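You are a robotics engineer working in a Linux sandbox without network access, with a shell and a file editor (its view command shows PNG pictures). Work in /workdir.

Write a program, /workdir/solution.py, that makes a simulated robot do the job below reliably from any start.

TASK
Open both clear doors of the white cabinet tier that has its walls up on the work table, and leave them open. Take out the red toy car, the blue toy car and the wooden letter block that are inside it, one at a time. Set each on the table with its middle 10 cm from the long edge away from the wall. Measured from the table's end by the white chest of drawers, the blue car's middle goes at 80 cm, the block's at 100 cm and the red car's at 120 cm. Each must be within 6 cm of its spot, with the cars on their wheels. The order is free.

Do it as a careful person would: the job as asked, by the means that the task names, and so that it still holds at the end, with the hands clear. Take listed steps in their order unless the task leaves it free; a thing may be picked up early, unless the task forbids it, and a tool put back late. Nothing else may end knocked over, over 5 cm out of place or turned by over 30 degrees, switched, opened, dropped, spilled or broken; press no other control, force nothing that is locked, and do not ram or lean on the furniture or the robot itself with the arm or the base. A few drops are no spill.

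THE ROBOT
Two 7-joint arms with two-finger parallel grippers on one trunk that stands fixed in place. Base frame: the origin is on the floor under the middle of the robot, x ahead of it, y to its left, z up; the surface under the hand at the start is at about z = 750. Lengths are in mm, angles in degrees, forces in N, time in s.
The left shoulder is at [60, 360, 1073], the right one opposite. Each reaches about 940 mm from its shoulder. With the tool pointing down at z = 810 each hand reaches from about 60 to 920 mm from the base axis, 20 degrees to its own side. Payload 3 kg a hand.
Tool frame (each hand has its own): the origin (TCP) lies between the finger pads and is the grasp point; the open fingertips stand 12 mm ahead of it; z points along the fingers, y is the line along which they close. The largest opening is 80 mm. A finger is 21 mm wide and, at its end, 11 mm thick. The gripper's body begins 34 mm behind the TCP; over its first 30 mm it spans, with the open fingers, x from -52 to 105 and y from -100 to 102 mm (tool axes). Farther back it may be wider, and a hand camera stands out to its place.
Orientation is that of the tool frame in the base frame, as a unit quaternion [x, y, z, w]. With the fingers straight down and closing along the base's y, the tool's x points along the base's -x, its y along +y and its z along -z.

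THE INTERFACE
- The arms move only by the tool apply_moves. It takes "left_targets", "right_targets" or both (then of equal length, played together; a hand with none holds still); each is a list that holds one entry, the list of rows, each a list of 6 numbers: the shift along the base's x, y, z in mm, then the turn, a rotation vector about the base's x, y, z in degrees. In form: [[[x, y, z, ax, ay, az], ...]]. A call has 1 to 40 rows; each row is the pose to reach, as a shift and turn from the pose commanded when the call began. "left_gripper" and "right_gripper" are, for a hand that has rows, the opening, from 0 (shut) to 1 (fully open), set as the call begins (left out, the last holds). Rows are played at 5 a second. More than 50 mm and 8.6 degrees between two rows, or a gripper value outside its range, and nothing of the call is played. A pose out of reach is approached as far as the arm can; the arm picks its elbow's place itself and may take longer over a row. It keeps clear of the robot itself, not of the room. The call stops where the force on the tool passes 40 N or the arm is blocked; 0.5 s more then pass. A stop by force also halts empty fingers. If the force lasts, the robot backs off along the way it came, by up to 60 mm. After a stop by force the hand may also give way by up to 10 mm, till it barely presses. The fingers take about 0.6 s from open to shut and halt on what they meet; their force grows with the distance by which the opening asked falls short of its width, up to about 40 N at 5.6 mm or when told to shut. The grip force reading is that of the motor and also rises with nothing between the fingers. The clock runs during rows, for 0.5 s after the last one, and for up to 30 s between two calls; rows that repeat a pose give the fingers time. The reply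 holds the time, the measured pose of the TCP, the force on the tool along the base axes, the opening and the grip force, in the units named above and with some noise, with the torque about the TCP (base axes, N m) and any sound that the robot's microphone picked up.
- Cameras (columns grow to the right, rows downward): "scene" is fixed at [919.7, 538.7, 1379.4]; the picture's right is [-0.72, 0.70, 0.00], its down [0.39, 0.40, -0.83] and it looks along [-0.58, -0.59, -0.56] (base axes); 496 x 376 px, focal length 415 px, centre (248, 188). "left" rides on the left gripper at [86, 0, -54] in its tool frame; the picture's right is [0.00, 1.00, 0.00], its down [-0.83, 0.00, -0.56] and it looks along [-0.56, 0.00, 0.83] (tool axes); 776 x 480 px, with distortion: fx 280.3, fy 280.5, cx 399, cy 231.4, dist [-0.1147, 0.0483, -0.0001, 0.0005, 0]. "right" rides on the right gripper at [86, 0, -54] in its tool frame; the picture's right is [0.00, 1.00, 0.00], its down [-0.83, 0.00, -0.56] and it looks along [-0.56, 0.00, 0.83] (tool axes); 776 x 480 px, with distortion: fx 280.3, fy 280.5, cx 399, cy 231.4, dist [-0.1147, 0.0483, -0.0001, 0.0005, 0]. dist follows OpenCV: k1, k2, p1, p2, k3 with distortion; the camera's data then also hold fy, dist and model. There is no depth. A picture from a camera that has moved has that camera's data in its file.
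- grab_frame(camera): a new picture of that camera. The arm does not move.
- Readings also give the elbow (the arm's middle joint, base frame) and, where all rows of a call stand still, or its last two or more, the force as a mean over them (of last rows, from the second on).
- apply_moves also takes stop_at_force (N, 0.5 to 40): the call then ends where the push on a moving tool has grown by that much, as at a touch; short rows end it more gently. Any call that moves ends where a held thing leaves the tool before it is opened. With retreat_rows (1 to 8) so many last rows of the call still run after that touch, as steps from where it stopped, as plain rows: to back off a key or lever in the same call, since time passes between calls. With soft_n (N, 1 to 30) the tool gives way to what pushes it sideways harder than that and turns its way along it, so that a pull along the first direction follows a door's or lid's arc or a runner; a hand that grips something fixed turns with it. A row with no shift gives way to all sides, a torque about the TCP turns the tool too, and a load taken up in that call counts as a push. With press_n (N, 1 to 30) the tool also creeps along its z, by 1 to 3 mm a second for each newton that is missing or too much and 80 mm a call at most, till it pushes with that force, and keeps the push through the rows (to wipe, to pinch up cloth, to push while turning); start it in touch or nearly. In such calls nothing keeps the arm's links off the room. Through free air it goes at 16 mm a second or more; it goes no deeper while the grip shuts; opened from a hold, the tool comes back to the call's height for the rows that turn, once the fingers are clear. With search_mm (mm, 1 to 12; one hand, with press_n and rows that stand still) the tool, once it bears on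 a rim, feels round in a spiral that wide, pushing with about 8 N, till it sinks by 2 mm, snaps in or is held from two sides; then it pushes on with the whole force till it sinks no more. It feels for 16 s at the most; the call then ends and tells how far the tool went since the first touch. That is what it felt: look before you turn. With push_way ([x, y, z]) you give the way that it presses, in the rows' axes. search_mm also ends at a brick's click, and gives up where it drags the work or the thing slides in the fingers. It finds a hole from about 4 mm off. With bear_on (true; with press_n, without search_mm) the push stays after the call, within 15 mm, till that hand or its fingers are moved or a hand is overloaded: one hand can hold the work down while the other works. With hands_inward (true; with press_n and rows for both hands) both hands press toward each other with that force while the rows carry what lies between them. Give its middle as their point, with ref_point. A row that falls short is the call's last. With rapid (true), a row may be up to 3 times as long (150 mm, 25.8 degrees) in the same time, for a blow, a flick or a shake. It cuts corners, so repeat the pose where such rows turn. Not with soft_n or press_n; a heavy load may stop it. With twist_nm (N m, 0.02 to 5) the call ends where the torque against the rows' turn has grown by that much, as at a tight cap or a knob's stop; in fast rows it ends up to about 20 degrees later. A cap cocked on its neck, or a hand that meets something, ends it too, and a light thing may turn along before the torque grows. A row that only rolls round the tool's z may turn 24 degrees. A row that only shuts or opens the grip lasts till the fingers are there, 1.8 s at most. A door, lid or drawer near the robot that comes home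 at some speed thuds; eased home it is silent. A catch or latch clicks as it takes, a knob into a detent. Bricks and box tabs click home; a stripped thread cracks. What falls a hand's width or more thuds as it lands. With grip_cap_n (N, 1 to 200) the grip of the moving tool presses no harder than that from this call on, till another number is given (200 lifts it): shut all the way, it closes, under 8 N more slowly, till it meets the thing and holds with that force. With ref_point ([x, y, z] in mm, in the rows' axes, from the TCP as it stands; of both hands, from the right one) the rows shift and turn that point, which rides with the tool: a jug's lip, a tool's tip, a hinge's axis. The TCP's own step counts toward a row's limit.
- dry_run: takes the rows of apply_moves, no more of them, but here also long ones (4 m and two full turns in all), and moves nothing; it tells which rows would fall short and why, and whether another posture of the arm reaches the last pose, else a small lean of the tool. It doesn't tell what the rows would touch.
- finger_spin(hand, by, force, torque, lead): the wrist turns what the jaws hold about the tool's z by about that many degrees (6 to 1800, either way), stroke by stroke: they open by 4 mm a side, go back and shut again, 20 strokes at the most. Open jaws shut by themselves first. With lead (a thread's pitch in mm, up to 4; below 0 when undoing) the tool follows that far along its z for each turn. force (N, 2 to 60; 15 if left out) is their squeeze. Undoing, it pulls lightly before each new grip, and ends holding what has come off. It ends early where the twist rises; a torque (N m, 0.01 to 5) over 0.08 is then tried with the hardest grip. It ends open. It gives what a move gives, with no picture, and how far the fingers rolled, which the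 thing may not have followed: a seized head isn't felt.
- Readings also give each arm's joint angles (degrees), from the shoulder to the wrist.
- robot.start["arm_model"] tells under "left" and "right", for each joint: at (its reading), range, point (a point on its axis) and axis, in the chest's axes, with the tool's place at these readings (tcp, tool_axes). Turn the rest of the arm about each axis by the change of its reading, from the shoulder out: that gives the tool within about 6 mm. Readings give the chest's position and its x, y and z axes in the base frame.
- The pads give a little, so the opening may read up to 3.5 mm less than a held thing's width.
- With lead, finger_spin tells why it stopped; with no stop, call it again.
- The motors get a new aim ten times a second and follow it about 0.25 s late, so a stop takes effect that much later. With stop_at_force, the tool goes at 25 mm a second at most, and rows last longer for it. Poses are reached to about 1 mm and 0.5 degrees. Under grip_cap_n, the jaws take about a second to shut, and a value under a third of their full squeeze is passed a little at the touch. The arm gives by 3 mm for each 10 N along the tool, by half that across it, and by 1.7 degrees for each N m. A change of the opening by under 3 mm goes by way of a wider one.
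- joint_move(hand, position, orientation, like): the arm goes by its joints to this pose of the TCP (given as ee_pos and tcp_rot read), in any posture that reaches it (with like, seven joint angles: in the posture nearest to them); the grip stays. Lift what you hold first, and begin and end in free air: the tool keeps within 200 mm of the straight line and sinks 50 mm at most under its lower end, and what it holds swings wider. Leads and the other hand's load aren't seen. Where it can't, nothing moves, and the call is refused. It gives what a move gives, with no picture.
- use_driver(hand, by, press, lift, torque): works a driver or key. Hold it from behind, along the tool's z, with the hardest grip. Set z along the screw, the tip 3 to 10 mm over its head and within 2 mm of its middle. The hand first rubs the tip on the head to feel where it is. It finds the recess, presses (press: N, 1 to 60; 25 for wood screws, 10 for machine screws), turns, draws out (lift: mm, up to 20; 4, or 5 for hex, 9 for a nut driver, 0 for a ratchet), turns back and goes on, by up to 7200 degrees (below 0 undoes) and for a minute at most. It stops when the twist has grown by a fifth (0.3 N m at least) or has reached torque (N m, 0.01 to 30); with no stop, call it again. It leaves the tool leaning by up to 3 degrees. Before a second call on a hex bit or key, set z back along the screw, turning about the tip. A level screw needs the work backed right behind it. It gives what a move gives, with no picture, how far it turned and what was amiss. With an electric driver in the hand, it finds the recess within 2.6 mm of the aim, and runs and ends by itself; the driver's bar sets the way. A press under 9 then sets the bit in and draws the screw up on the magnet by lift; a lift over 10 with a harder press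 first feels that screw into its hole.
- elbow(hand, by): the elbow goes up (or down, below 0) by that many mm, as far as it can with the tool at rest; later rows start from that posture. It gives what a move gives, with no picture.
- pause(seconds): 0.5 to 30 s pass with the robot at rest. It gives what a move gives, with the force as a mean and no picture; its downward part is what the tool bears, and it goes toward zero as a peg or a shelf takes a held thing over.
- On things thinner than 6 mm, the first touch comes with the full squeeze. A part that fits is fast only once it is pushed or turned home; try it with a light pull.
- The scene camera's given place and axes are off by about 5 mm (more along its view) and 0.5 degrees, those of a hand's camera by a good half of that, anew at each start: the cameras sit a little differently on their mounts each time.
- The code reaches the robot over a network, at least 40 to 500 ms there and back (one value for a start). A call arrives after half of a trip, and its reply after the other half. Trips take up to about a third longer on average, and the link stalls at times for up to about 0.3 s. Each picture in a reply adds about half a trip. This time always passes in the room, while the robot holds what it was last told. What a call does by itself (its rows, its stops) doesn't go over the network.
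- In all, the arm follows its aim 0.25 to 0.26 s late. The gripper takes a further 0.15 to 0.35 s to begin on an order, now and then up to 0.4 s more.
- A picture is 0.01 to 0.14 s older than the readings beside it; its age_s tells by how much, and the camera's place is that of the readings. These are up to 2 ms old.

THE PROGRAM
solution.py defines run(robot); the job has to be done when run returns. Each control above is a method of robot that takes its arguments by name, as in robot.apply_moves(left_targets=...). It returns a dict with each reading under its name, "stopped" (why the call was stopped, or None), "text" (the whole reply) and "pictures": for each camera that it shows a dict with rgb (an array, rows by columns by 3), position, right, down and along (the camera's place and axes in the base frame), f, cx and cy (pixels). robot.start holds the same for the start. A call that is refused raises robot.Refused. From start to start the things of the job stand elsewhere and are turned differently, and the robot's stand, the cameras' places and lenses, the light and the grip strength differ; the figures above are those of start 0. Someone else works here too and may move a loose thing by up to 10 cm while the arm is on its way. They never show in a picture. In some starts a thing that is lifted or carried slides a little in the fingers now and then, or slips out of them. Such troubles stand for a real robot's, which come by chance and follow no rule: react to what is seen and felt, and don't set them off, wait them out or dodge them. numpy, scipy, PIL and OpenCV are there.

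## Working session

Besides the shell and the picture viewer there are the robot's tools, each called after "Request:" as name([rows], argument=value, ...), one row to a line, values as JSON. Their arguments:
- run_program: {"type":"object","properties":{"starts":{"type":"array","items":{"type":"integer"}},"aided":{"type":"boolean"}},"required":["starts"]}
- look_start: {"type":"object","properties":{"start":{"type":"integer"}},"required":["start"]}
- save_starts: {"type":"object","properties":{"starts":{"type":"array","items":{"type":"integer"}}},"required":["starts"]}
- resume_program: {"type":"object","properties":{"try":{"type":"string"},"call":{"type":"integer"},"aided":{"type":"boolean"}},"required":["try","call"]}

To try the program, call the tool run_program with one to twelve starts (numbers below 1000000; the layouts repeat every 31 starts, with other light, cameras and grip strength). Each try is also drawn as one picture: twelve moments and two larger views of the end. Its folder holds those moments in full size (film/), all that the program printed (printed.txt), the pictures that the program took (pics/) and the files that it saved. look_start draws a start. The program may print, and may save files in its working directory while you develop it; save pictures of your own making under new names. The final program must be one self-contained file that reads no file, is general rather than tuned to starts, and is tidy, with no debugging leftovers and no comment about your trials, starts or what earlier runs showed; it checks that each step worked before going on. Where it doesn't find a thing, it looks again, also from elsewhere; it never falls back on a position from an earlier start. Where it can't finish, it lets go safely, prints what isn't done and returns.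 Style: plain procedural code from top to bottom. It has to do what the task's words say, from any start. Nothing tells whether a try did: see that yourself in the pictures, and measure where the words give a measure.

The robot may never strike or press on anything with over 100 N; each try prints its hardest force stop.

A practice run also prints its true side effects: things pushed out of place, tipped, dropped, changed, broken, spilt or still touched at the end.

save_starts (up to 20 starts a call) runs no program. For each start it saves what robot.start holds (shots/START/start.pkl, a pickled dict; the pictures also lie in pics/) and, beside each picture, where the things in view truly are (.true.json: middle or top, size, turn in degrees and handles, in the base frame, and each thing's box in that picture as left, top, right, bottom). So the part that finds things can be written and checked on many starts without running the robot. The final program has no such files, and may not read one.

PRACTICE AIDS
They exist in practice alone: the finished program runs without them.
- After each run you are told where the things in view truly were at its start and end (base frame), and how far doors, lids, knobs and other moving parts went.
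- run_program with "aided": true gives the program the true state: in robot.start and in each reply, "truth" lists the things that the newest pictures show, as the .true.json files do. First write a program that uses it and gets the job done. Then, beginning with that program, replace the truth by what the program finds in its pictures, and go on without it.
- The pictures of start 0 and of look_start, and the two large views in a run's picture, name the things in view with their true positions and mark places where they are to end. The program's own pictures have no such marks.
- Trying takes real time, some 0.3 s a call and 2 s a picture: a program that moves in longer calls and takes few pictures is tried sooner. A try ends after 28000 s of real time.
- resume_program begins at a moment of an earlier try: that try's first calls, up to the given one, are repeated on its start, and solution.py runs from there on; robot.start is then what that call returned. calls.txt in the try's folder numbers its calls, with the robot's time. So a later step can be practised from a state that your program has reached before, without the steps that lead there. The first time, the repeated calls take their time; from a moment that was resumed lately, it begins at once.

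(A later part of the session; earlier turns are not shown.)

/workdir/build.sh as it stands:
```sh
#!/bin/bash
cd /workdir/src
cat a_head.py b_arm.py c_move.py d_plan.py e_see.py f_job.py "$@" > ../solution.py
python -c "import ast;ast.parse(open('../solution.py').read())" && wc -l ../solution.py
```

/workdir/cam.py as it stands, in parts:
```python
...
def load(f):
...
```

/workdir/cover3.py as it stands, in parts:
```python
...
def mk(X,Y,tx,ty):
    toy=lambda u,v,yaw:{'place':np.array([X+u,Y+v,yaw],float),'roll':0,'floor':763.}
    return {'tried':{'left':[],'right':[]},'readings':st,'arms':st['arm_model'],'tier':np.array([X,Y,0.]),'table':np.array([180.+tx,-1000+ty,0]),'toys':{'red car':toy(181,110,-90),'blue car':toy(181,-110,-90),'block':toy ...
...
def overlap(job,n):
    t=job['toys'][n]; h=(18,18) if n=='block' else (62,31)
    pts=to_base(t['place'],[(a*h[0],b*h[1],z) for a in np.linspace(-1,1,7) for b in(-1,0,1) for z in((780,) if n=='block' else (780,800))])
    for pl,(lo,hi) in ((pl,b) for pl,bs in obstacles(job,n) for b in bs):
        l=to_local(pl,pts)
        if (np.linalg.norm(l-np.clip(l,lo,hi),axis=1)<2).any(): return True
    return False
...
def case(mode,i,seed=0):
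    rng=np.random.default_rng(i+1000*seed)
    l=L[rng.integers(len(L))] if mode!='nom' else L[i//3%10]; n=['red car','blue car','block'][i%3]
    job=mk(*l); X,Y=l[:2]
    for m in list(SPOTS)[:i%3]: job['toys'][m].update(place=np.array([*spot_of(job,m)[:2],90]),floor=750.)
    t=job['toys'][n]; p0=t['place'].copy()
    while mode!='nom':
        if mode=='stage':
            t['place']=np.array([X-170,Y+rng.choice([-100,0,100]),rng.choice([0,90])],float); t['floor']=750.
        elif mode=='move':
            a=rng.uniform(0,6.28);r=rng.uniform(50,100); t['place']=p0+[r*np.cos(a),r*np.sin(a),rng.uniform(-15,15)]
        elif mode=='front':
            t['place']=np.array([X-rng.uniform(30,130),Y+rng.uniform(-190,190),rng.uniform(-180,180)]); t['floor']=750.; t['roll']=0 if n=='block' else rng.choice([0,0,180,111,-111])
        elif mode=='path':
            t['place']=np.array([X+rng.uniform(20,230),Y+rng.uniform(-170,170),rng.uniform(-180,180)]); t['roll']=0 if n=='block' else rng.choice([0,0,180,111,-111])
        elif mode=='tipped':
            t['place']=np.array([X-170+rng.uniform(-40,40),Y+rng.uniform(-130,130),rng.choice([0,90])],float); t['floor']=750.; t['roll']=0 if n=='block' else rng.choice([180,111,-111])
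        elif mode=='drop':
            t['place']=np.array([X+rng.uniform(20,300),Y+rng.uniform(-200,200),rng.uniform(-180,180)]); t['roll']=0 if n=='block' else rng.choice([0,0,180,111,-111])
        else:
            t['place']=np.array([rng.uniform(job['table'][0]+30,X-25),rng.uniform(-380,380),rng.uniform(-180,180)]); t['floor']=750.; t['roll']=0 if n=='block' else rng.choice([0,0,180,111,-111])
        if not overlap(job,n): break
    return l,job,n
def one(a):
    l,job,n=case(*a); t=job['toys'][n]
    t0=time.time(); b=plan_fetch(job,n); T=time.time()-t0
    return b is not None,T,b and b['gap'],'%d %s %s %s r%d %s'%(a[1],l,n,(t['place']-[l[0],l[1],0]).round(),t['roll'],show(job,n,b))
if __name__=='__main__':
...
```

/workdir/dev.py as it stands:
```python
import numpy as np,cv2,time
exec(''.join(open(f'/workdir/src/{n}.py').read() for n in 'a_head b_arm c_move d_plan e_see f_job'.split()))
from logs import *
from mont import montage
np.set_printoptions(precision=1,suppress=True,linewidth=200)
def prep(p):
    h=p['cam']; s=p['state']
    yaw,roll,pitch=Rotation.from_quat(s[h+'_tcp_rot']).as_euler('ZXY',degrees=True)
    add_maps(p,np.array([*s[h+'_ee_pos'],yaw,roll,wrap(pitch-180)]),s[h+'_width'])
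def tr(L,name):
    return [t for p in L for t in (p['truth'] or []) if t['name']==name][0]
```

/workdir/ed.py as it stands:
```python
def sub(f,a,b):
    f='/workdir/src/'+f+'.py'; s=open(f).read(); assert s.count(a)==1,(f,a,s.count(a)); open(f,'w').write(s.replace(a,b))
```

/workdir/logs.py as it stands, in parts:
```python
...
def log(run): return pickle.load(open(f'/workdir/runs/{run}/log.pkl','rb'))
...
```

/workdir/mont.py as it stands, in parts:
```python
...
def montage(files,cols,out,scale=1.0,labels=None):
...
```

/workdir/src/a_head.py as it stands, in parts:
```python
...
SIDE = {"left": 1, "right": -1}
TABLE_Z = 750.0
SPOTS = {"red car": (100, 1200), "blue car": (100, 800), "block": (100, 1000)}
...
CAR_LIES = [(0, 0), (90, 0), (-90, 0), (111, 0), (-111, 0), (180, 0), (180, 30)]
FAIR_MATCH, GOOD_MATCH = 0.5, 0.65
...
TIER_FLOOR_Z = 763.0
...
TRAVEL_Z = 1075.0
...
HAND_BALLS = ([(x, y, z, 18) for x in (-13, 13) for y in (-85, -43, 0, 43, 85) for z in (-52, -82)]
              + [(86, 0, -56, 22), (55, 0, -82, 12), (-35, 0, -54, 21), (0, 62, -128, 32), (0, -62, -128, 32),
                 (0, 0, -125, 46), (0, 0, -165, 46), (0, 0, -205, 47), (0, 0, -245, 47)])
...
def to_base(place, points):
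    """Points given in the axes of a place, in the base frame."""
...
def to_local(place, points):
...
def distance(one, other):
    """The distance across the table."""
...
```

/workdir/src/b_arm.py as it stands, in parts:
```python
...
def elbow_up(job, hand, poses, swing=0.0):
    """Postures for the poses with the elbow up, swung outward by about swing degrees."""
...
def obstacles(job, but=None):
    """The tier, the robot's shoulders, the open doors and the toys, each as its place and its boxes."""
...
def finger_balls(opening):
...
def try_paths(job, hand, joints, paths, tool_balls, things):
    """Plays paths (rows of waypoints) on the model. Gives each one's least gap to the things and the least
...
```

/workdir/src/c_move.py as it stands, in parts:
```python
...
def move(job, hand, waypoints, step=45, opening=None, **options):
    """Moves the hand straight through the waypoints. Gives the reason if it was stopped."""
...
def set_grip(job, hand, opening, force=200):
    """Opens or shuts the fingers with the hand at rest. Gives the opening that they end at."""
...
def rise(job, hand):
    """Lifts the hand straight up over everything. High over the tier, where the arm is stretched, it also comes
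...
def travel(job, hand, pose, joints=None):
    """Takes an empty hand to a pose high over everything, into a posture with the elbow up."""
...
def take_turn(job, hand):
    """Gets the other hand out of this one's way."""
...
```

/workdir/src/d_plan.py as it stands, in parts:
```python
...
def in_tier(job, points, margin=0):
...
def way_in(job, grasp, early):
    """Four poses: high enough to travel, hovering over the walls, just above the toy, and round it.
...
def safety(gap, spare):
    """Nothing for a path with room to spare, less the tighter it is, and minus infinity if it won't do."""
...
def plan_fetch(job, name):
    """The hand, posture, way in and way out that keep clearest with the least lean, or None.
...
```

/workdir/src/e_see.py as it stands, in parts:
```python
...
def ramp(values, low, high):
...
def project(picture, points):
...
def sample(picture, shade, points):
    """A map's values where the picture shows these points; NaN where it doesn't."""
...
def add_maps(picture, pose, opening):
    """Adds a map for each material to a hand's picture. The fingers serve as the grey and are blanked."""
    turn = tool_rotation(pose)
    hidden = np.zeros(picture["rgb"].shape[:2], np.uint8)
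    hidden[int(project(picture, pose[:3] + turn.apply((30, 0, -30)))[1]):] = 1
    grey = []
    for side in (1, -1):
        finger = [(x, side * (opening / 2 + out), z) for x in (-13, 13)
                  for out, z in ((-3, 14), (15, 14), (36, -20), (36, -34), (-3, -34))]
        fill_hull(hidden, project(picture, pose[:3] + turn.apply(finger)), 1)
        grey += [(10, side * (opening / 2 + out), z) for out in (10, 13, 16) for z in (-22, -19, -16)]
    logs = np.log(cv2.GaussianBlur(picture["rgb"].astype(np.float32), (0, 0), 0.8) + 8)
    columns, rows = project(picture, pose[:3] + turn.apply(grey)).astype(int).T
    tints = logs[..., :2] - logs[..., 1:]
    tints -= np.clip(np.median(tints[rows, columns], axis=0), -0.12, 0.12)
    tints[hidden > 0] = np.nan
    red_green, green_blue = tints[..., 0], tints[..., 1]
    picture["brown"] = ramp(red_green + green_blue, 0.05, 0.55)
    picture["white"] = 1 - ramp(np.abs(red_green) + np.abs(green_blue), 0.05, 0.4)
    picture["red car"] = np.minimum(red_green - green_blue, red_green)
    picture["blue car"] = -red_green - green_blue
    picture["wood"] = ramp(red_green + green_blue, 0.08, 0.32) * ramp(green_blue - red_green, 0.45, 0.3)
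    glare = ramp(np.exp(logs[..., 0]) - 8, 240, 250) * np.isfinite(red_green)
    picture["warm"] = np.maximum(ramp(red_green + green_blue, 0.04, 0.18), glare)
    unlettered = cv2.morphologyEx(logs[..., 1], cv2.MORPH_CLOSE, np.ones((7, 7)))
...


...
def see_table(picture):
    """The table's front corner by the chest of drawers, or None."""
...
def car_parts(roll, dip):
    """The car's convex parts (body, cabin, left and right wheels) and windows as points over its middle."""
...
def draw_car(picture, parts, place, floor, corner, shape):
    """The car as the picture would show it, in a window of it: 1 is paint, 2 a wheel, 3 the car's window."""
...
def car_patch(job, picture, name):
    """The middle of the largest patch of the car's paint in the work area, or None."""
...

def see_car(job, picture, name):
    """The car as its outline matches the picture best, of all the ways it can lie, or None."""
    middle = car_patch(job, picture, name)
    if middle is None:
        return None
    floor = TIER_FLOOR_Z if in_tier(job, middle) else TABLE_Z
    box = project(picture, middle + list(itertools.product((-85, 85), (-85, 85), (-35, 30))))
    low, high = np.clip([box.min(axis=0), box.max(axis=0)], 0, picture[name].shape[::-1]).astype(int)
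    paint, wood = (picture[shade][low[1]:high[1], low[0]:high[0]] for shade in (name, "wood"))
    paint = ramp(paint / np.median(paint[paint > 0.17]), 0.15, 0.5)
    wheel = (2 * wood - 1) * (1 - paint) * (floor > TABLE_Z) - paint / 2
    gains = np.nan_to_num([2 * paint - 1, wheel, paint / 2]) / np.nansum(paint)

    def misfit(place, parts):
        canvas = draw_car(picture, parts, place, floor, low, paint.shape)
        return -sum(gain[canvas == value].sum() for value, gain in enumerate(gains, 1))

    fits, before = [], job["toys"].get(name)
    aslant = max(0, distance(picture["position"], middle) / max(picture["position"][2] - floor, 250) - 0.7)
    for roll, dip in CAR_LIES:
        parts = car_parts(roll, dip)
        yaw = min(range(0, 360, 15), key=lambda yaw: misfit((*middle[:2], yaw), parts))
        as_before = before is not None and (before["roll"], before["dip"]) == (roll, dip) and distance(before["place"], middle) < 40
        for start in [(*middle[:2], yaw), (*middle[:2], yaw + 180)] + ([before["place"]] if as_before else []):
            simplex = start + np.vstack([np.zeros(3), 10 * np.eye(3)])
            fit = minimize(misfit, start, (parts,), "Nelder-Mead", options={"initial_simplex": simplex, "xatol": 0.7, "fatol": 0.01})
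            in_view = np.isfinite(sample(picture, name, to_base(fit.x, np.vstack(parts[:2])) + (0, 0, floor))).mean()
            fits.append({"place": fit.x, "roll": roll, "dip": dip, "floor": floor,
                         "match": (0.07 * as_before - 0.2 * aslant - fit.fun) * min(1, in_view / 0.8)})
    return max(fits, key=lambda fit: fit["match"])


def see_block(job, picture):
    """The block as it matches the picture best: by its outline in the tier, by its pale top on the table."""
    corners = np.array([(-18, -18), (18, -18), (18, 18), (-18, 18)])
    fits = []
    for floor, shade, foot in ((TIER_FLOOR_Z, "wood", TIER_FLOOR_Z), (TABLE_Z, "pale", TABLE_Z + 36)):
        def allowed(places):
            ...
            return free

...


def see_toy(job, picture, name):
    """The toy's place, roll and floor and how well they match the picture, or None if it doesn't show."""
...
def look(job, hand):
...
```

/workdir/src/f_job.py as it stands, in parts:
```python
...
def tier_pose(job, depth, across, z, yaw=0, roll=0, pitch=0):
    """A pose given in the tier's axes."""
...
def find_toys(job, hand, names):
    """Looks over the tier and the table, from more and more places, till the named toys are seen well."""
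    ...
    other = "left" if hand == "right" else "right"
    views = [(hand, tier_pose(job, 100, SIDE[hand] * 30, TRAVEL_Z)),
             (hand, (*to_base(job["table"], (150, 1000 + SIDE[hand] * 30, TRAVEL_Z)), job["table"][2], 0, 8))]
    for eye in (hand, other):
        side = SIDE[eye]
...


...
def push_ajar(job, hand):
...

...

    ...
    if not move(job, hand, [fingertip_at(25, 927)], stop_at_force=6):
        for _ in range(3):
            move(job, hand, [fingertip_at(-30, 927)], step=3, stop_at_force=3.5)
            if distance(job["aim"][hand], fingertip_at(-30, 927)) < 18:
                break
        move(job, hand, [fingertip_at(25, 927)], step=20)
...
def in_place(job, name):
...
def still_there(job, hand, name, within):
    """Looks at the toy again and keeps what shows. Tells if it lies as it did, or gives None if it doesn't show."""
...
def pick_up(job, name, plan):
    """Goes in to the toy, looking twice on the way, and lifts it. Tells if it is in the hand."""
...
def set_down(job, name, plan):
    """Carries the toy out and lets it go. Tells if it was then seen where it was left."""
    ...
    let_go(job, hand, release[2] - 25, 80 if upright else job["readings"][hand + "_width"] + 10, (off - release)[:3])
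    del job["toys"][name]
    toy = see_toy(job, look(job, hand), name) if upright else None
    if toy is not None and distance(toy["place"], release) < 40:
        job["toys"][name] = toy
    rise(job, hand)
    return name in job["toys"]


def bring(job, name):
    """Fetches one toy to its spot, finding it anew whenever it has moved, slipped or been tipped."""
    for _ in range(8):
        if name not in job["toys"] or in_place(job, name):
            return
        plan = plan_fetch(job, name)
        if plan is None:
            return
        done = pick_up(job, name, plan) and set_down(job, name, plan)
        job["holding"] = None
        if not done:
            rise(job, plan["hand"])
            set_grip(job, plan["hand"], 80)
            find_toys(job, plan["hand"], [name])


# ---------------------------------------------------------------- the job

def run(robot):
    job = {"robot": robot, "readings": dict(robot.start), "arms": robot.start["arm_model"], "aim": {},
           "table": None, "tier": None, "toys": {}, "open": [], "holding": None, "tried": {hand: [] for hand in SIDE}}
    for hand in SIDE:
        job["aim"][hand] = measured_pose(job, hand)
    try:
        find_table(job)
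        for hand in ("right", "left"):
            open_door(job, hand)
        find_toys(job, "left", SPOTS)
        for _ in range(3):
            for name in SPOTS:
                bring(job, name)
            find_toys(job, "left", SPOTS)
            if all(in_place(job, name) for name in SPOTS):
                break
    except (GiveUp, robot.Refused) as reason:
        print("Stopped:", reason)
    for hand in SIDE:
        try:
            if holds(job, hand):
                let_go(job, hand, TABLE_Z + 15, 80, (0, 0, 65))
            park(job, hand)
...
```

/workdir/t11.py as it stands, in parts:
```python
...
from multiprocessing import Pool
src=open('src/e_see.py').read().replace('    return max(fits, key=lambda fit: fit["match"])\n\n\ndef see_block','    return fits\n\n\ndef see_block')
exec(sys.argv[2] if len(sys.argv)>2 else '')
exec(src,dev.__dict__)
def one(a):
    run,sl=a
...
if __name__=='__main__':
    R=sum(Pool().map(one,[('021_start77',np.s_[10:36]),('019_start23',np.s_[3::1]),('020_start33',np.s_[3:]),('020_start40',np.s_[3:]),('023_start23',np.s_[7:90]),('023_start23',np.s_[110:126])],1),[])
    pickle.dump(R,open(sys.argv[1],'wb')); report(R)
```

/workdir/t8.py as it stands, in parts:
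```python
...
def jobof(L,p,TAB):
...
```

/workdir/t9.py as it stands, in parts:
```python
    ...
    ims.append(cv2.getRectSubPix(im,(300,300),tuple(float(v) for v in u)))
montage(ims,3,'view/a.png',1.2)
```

```bash
cd /workdir && cat > t12.py <<'E'
import dev
from dev import *
from t8 import jobof
src=open('src/e_see.py').read().replace('    return max(fits, key=lambda fit: fit["match"])\n\n\ndef see_block','    return fits\n\n\ndef see_block')
exec(src,dev.__dict__)
ims=[]
for run,i,n in (('023_start23',54,'red car'),('021_start77',17,'blue car'),('019_start23',7,'red car'),('020_start33',6,'blue car'),('023_start23',26,'red car'),('019_start23',17,'red car')):
    L=log(run); prep(L[0]); TAB=see_table(L[0]); p=L[i]; prep(p); job=jobof(L,p,TAB); job['toys']={}
    F=dev.see_car(job,p,n); r=max(F,key=lambda f:f['match'])
    t=min([t for t in p['truth'] if t['name']=='toy car'],key=lambda t:distance(t['centre'],r['place']))
    print(run,i,t['centre'],t['yaw'],t['tilt'],car_patch(job,p,n),[(f['place'].round().tolist(),f['roll'],f['dip'],round(float(f['match']),2)) for f in sorted(F,key=lambda f:-f['match'])[:2]+[f for f in F if abs(f['roll'])==t['tilt'] and not f['dip']][:4]])
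    c=draw_car(p,car_parts(r['roll'],r['dip']),r['place'],r['floor'],np.zeros(2),p['rgb'].shape[:2])
    im=p['rgb'][...,::-1].copy(); e=cv2.morphologyEx(c,cv2.MORPH_GRADIENT,np.ones((2,2)))>0; im[e]=(0,255,255)
    u=project(p,t['centre']); ims.append(cv2.getRectSubPix(im,(260,260),tuple(float(v) for v in u)))
montage(ims,3,'view/a.png',1.4)
E
python t12.py
```

```text
023_start23 54 [465.0, -37.0, 781.0] -180.0 0 [484.9 -40.8 792. ] [([473.0, -41.0, 185.0], 180, 30, 0.88), ([469.0, -40.0, 180.0], 0, 0, 0.72), ([471.0, -40.0, -2.0], 0, 0, 0.67), ([469.0, -40.0, 180.0], 0, 0, 0.72)]
021_start77 17 [703.0, -55.0, 792.0] -160.0 111 [708.8 -43.7 792. ] [([698.0, -46.0, 243.0], -90, 0, 1.09), ([698.0, -47.0, 201.0], 90, 0, 1.07), ([716.0, -41.0, 316.0], 111, 0, 0.55), ([709.0, -46.0, 465.0], 111, 0, 0.09), ([714.0, -42.0, 134.0], -111, 0, 0.42), ([709.0, -45.0, 284.0], -111, 0, 0.06)]
019_start23 7 [325.0, 199.0, 781.0] -180.0 0 [318.8 200.5 792. ] [([317.0, 201.0, 180.0], 180, 30, 0.88), ([320.0, 201.0, 179.0], 0, 0, 0.8), ([320.0, 201.0, 179.0], 0, 0, 0.8), ([327.0, 201.0, 360.0], 0, 0, 0.74)]Traceback (most recent call last):
  File "/workdir/t12.py", line 9, in <module>
    F=dev.see_car(job,p,n); r=max(F,key=lambda f:f['match'])
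                              ~~~^^^^^^^^^^^^^^^^^^^^^^^^^^^
TypeError: 'NoneType' object is not iterable
```

View /workdir/view/a.png

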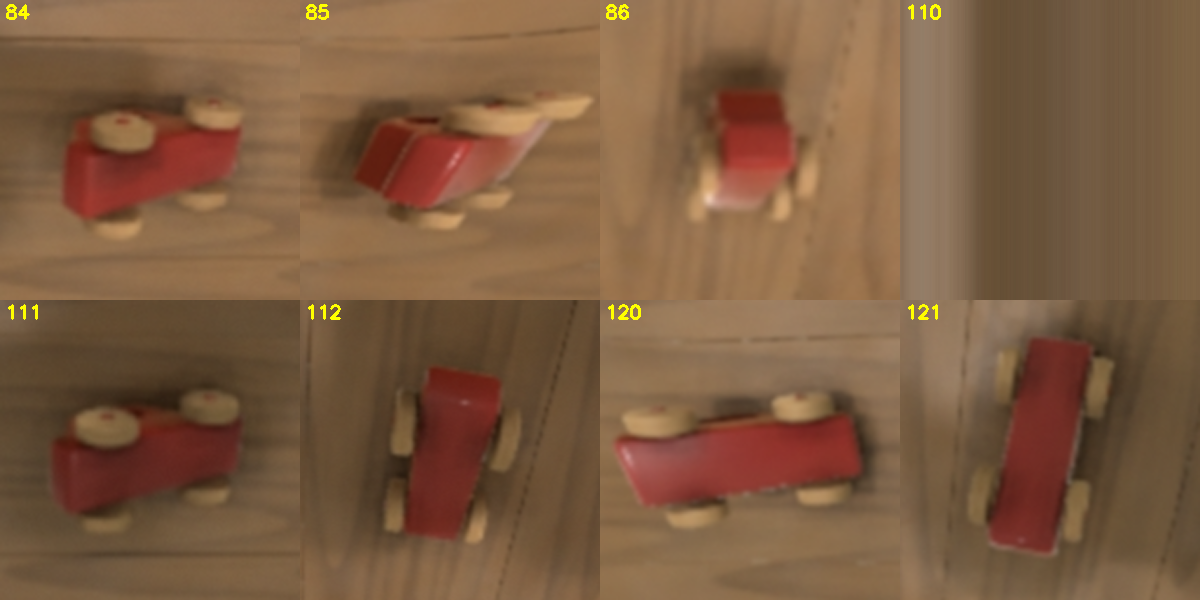

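```bash
cd /workdir && sed -i "s/('020_start33',6,'blue car'),/('020_start40',6,'blue car'),/" t12.py && python t12.py | tail -3
```

```text
020_start40 6 [762.0, -137.0, 794.0] -89.0 0 [ 761.3 -105.4  792. ] [([761.0, -122.0, 92.0], 180, 0, 0.82), ([761.0, -123.0, 272.0], 180, 0, 0.72), ([761.0, -135.0, 91.0], 0, 0, 0.6), ([761.0, -134.0, 269.0], 0, 0, 0.6)]
023_start23 26 [330.0, 196.0, 781.0] 90.0 0 [331.4 204.6 792. ] [([332.0, 204.0, 90.0], 180, 30, 0.91), ([332.0, 201.0, 90.0], 0, 0, 0.83), ([332.0, 201.0, 90.0], 0, 0, 0.83), ([332.0, 195.0, 270.0], 0, 0, 0.81)]
019_start23 17 [437.0, 29.0, 781.0] -90.0 180 [434.9  47.  792. ] [([436.0, 53.0, 89.0], 0, 0, 0.9), ([436.0, 41.0, 269.0], 0, 0, 0.87), ([435.0, 24.0, 91.0], 180, 0, 0.65), ([436.0, 24.0, 271.0], 180, 0, 0.56)]
```

View /workdir/view/a.png

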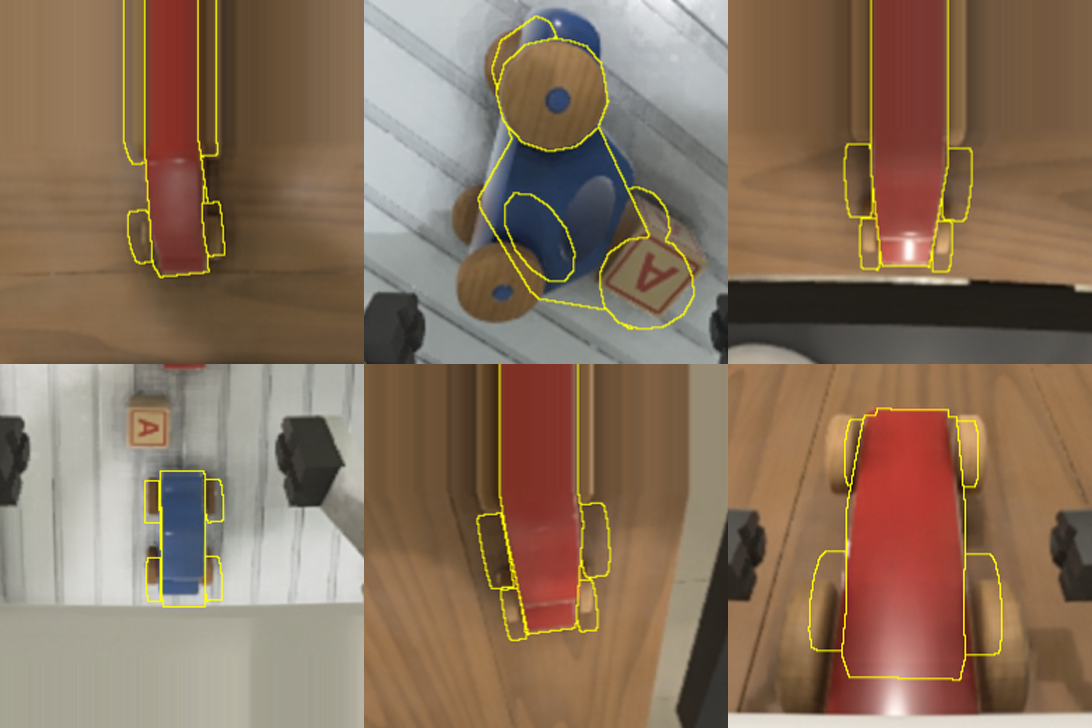

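```bash
cd /workdir && python - <<'E'
from ed import sub
s=open('src/e_see.py').read()
a=s.index('def see_car('); b=s.index('def see_block(')
new='''def see_car(job, picture, name):
    """The car as its outline matches the picture best, of all the ways it can lie, or None.
    A car that is partly hidden is taken to lie as it did before, and never matches well."""
    middle = car_patch(job, picture, name)
    if middle is None:
        return None
    floor = TIER_FLOOR_Z if in_tier(job, middle) else TABLE_Z
    box = project(picture, middle + list(itertools.product((-85, 85), (-85, 85), (-35, 30))))
    low, high = np.clip([box.min(axis=0), box.max(axis=0)], 0, picture[name].shape[::-1]).astype(int)
    paint, wood = (picture[shade][low[1]:high[1], low[0]:high[0]] for shade in (name, "wood"))
    paint = ramp(paint / np.median(paint[paint > 0.17]), 0.15, 0.5)
    wheel = (2 * wood - 1) * (1 - paint) * (floor > TABLE_Z) - paint / 2
    gains = np.nan_to_num([2 * paint - 1, wheel, paint / 2]) / np.nansum(paint)
    whole = np.nansum(paint * cv2.dilate(np.isnan(paint).astype(np.uint8), np.ones((5, 5)))) < 20

    def misfit(place, parts):
        canvas = draw_car(picture, parts, place, floor, low, paint.shape)
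        return -sum(gain[canvas == value].sum() for value, gain in enumerate(gains, 1))

    fits, before = [], job["toys"].get(name)
    known = [(before["roll"], before["dip"])] if before is not None and distance(before["place"], middle) < 50 else []
    for roll, dip in known if known and not whole else CAR_LIES:
        parts, as_before = car_parts(roll, dip), (roll, dip) in known
        yaw = min(range(0, 360, 15), key=lambda yaw: misfit((*middle[:2], yaw), parts))
        for start in [(*middle[:2], yaw), (*middle[:2], yaw + 180)] + ([before["place"]] if as_before else []):
            simplex = start + np.vstack([np.zeros(3), 10 * np.eye(3)])
            fit = minimize(misfit, start, (parts,), "Nelder-Mead", options={"initial_simplex": simplex, "xatol": 0.7, "fatol": 0.01})
            fits.append({"place": fit.x, "roll": roll, "dip": dip, "floor": floor, "match": 0.06 * as_before - fit.fun})
    car = max(fits, key=lambda fit: fit["match"])
    body = to_base(car["place"], np.vstack(car_parts(car["roll"], car["dip"])[:2])) + (0, 0, floor)
    car["match"] -= 0.2 * max(0, distance(picture["position"], middle) / max(picture["position"][2] - floor, 250) - 0.7)
    if not whole:
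        car["match"] = min(car["match"] * np.isfinite(sample(picture, name, body)).mean() / 0.8, FAIR_MATCH + 0.05)
    return car


'''
open('src/e_see.py','w').write(s[:a]+new+s[b:])
sub('e_see','''    hidden = np.zeros(picture["rgb"].shape[:2], np.uint8)
''','''    hidden = np.zeros(picture["rgb"].shape[:2], np.uint8)
    hidden[0] = hidden[:, [0, -1]] = 1
''')
sub('f_job','''    del job["toys"][name]
    toy = see_toy(job, look(job, hand), name) if upright else None
    if toy is not None and distance(toy["place"], release) < 40:
        job["toys"][name] = toy
    rise(job, hand)
    return name in job["toys"]
''','''    del job["toys"][name]
    if upright:
        job["toys"][name] = {"place": release[[0, 1, 3]], "roll": 0, "dip": 0, "floor": TABLE_Z}
    seen = upright and still_there(job, hand, name, 30)
    rise(job, hand)
    return seen
''')
s=open('t11.py').read()
s=s.replace('''.replace('    return max(fits, key=lambda fit: fit["match"])\\n\\n\\ndef see_block','    return fits\\n\\n\\ndef see_block')''','''.replace('    return car\\n','    return fits if whole and car["match"]>.5 else None\\n').replace('car = max(fits, key=lambda fit: fit["match"])','car = dict(max(fits, key=lambda fit: fit["match"]))')''')
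open('t11.py','w').write(s)
E
export OMP_NUM_THREADS=1; time python t11.py /tmp/c1.pkl
```

```text
0 97 wrong 0 pct [0.06, 0.14, 0.18] []
90 5 wrong 0 pct [0.15, 0.18, 0.2] []
111 30 wrong 1 pct [0.13, 0.21, 0.26] [(-0.54, '21', 17, 90, [60, 0, 150])]
150 26 wrong 0 pct [0.12, 0.16, 0.32] []
180 12 wrong 0 pct [0.02, 0.05, 0.12] []
real	1m49.236s
user	2m57.991s
sys	0m3.452s
```

```bash
cd /workdir && python - <<'E'
import pickle,numpy as np
R=pickle.load(open('/tmp/c1.pkl','rb'))
for r in R:
    if r[3]>170: print(r[0],r[1],{k:round(v,2) for k,v in r[5].items() if k in(0,150,180)},r[6].round(-1))
print()
V=sorted([r for r in R if r[3]==0],key=lambda r:r[5][0]-max(r[5][150],r[5][180]))
for r in V[:16]: print(r[0],r[1],r[4],{k:round(v,2) for k,v in r[5].items() if k in(0,150,180)},r[6].round(-1))
E
```

```text
019_start23 20 {0: 0.69, 180: 0.92, 150: 0.78} [  60. -130.  360.]
019_start23 21 {0: 0.89, 180: 0.95, 150: 0.92} [ 70.   0. 310.]
019_start23 22 {0: 0.84, 180: 0.96, 150: 0.8} [ 60.   0. 150.]
019_start23 45 {0: 0.7, 180: 0.92, 150: 0.78} [  60. -130.  360.]
019_start23 46 {0: 0.9, 180: 0.95, 150: 0.93} [ 70.   0. 310.]
019_start23 47 {0: 0.84, 180: 0.96, 150: 0.8} [ 60.   0. 150.]
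023_start23 12 {0: 0.7, 180: 0.91, 150: 0.79} [-70. 130. 360.]
023_start23 13 {0: 0.9, 180: 0.95, 150: 0.93} [-90.  -0. 300.]
023_start23 14 {0: 0.84, 180: 0.97, 150: 0.74} [-80.  -0. 130.]
023_start23 65 {0: 0.67, 180: 0.92, 150: 0.75} [  60. -140.  360.]
023_start23 66 {0: 0.84, 180: 0.9, 150: 0.82} [-10.   0. 330.]
023_start23 67 {0: 0.81, 180: 0.94, 150: 0.81} [-20.  -0. 160.]

020_start33 19 781.0 {0: 0.87, 180: 0.83, 150: 0.87} [ 30. -70. 350.]
020_start40 18 781.0 {0: 0.9, 180: 0.84, 150: 0.88} [ 20.  30. 320.]
020_start40 25 781.0 {0: 0.92, 180: 0.9, 150: 0.76} [230.  30. 360.]
019_start23 34 781.0 {0: 0.93, 180: 0.9, 150: 0.91} [-10.  20. 350.]
019_start23 56 781.0 {0: 0.94, 180: 0.92, 150: 0.89} [ 90.   0. 300.]
023_start23 57 781.0 {0: 0.94, 180: 0.91, 150: 0.9} [ 60.   0. 310.]
019_start23 37 781.0 {0: 0.95, 180: 0.92, 150: 0.89} [ 90.   0. 300.]
019_start23 12 781.0 {0: 0.94, 180: 0.91, 150: 0.87} [ 80.  10. 300.]
020_start40 22 781.0 {0: 0.92, 180: 0.89, 150: 0.8} [170.  30. 360.]
023_start23 76 781.0 {0: 0.94, 180: 0.89, 150: 0.86} [-70.  -0. 310.]
023_start23 22 781.0 {0: 0.94, 180: 0.88, 150: 0.81} [-160.   30.  360.]
020_start40 12 781.0 {0: 0.95, 180: 0.89, 150: 0.89} [ 60.  -0. 320.]
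023_start23 23 781.0 {0: 0.94, 180: 0.88, 150: 0.87} [-60.  -0. 310.]
020_start40 25 781.0 {0: 0.95, 180: 0.88, 150: 0.81} [-180.   30.  360.]
023_start23 56 781.0 {0: 0.93, 180: 0.86, 150: 0.79} [160. -70. 360.]
020_start40 22 781.0 {0: 0.95, 180: 0.87, 150: 0.76} [-240.   30.  360.]
```

```bash
cd /workdir && python - <<'E'
from ed import sub
sub('e_see','''    A car that is partly hidden is taken to lie as it did before, and never matches well."""''','''    If it is partly hidden, or might as well be the other way up, it is taken to lie as before and matches only fairly."""''')
sub('e_see','''        parts, as_before = car_parts(roll, dip), (roll, dip) in known
''','''        parts = car_parts(roll, dip)
''')
sub('e_see','''([before["place"]] if as_before else [])''','''([before["place"]] if (roll, dip) in known else [])''')
sub('e_see','''"match": 0.06 * as_before - fit.fun})
    car = max(fits, key=lambda fit: fit["match"])
    body = to_base(car["place"], np.vstack(car_parts(car["roll"], car["dip"])[:2])) + (0, 0, floor)
    car["match"] -= 0.2 * max(0, distance(picture["position"], middle) / max(picture["position"][2] - floor, 250) - 0.7)
    if not whole:
        car["match"] = min(car["match"] * np.isfinite(sample(picture, name, body)).mean() / 0.8, FAIR_MATCH + 0.05)
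    return car
''','''"match": -fit.fun})
    car = max(fits, key=lambda fit: fit["match"] + 0.07 * ((fit["roll"], fit["dip"]) in known))
    sure = whole and all(car["match"] > fit["match"] + 0.08 for fit in fits if (fit["roll"] == 0) != (car["roll"] == 0))
    body = to_base(car["place"], np.vstack(car_parts(car["roll"], car["dip"])[:2])) + (0, 0, floor)
    in_view = min(1, np.isfinite(sample(picture, name, body)).mean() / 0.8)
    aslant = max(0, distance(picture["position"], middle) / max(picture["position"][2] - floor, 250) - 0.7)
    match = (car["match"] - 0.2 * aslant) * in_view
    return {**car, "match": match if sure else min(match, FAIR_MATCH + 0.1 * match)}
''')
sub('f_job','''    views = [(hand, tier_pose(job, 100, SIDE[hand] * 30, TRAVEL_Z)),
             (hand, (*to_base(job["table"], (150, 1000 + SIDE[hand] * 30, TRAVEL_Z)), job["table"][2], 0, 8))]
''','''    views = [(hand, tier_pose(job, 100, SIDE[hand] * 30, TRAVEL_Z))]
    views += [(hand, (*to_base(job["table"], (depth, 1000 + SIDE[hand] * 30, TRAVEL_Z)), job["table"][2], 0, pitch))
              for depth, pitch in ((150, 8), (290, 35))]
''')
s=open('src/d_plan.py').read().rstrip('\n')+'''


def plan_shove(job, name):
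    """The hand, posture and poses with which shut fingers get behind the toy and push it toward free room, or None."""
    toy = job["toys"][name]
    middle = np.array([*toy["place"][:2], toy["floor"] + (24 if name == "block" else 36)])
    room = to_base(job["tier"], (170 if toy["floor"] > TABLE_Z else -170, 0, middle[2]))
    scatter = np.random.default_rng(0).uniform((0, 35, -200, -40, -45, -90, 0), (360, 100, 110, 40, 45, 90, 1), (2000, 7))
    heading, back, yaw, roll, pitch, swing, early = scatter.T
    pushes = Rotation.from_euler("z", heading[:, None], degrees=True).apply((1, 0, 0))
    balls, best, best_merit = HAND_BALLS + finger_balls(0), None, -np.inf
    for hand, side in SIDE.items():
        starts = np.c_[middle - back[:, None] * pushes, side * yaw, roll, pitch]
        paths = np.array([[*way_in(job, start, share), [*(middle + 15 * push), *start[3:]]]
                          for start, share, push in zip(starts, early, pushes)])
        joints = elbow_up(job, hand, paths[:, 0], swing)
        merits = safety(*try_paths(job, hand, joints, paths[:, :4], balls, obstacles(job)))
        merits += safety(*try_paths(job, hand, joints, paths, balls, obstacles(job, but=name)))
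        merits -= np.linalg.norm(middle + 60 * pushes - room, axis=1)
        if merits.max() > best_merit:
            best, best_merit = (hand, joints[merits.argmax()], paths[merits.argmax()]), merits.max()
    return best

'''
open('src/d_plan.py','w').write(s+'\n')
s=open('src/f_job.py').read()
a=s.index('def bring('); b=s.index('# ---------------------------------------------------------------- the job')
s=s[:a]+'''def bring(job, name):
    """Fetches one toy to its spot, finding it anew whenever it has moved, slipped or been tipped.
    Gives False if it can't be gripped where it lies."""
    misses = 0
    for _ in range(10):
        if name not in job["toys"] or in_place(job, name):
            break
        plan = plan_fetch(job, name) if misses < 3 else None
        if plan is None:
            return False
        lifted = pick_up(job, name, plan)
        misses = 0 if lifted else misses + 1
        done = lifted and set_down(job, name, plan)
        job["holding"] = None
        if not done:
            rise(job, plan["hand"])
            set_grip(job, plan["hand"], 80)
            find_toys(job, plan["hand"], [name])
    return True


def shove(job, name):
    """Pushes a toy gently out of a tight place with shut fingers."""
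    plan = plan_shove(job, name)
    if plan is None:
        return
    hand, joints, (ready, hover, above, behind, through) = plan
    take_turn(job, hand)
    travel(job, hand, ready, joints)
    move(job, hand, [hover], opening=0)
    if not move(job, hand, [above], stop_at_force=8):
        if not move(job, hand, [behind], stop_at_force=5):
            move(job, hand, [through], stop_at_force=4)
            move(job, hand, [behind], step=20)
        move(job, hand, [above], step=20)
    move(job, hand, [hover], step=30)
    rise(job, hand)
    set_grip(job, hand, 80)


'''+s[b:]
open('src/f_job.py','w').write(s)
sub('f_job','''        for _ in range(3):
            for name in SPOTS:
                bring(job, name)
''','''        for _ in range(5):
            stuck = [name for name in SPOTS if not bring(job, name)]
            for name in stuck:
                if not bring(job, name):
                    shove(job, name)
''')
s=open('cover3.py').read()
s=s.replace("'roll':0,'floor':763.}","'roll':0,'dip':0,'floor':763.}")
s=s.replace("        if not overlap(job,n): break","        t['dip']=30*(t['roll']==180)*(i%2)\n        if abs(t['roll'])==111 and i%4==0: t['roll']=90*np.sign(t['roll'])\n        if not overlap(job,n): break")
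s=s.replace("    return b is not None,T,","""    k=0; note=''
    while b is None and k<3:
        t0=time.time(); sh=plan_shove(job,n); k+=1
        if sh is None: note+=' noshove'; break
        d=sh[2][4][:2]-sh[2][3][:2]; d/=np.hypot(*d); dl=np.abs(to_local((0,0,t['place'][2]),[*d,0]))[:2]+1e-6
        t['place'][:2]+=d*(26+np.min(np.array((18,18) if n=='block' else (62,25))/dl))
        note+=' shove %s %.0fs ->%s'%(sh[2][3][3:].round(),time.time()-t0,(t['place'][:2]-l[:2]).round()); b=plan_fetch(job,n)
    if k: print(a[1],n,t['roll'],p0.round(),note,b is not None,flush=True)
    return b is not None,T,""").replace("t=job['toys'][n]\n    t0=","t=job['toys'][n]; p0=t['place']-[l[0],l[1],0]\n    t0=")
open('cover3.py','w').write(s)
E
./build.sh; export OMP_NUM_THREADS=1; time python cover3.py drop 60 | tail -16
```

```text
948 ../solution.py
40 blue car 0 [213. 169.  -9.]  noshove False
51 red car -111 [ 106.  -98. -100.]  noshove False
54 red car 0 [279. 173.  -9.]  noshove False
55 blue car -111 [ 264. -113.  -97.]  shove [178.   0.  11.] 8s ->[ 315. -106.] noshove False
5 (634, 16, 50, 0) block [246.   6. -77.] r0 None
6 (584, -94, 0, -50) red car [296.  53.  63.] r111 None
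8 (608, 0, 0, 0) block [296. -73. 104.] r0 None
12 (634, 16, 50, 0) red car [ 285. -124. -115.] r0 None
13 (584, -26, 0, -50) blue car [259. 124. -86.] r-111 None
18 (584, -26, 0, -50) red car [292.  26.  52.] r111 None
28 (634, 16, 50, 0) blue car [ 268.  106. -168.] r-90 None
40 (584, 19, 0, 0) blue car [213. 169.  -9.] r0 None
51 (561, -50, 0, -50) red car [ 106.  -98. -100.] r-111 None
54 (561, -50, 0, -50) red car [279. 173.  -9.] r0 None
55 (584, -49, 0, 0) blue car [ 315. -106.  -97.] r-111 None
0.8166666666666667 time 13.344763346513112 49.633798122406006 gap<6 0.08163265306122448
real	8m7.114s
user	14m2.112s
sys	0m11.849s
```

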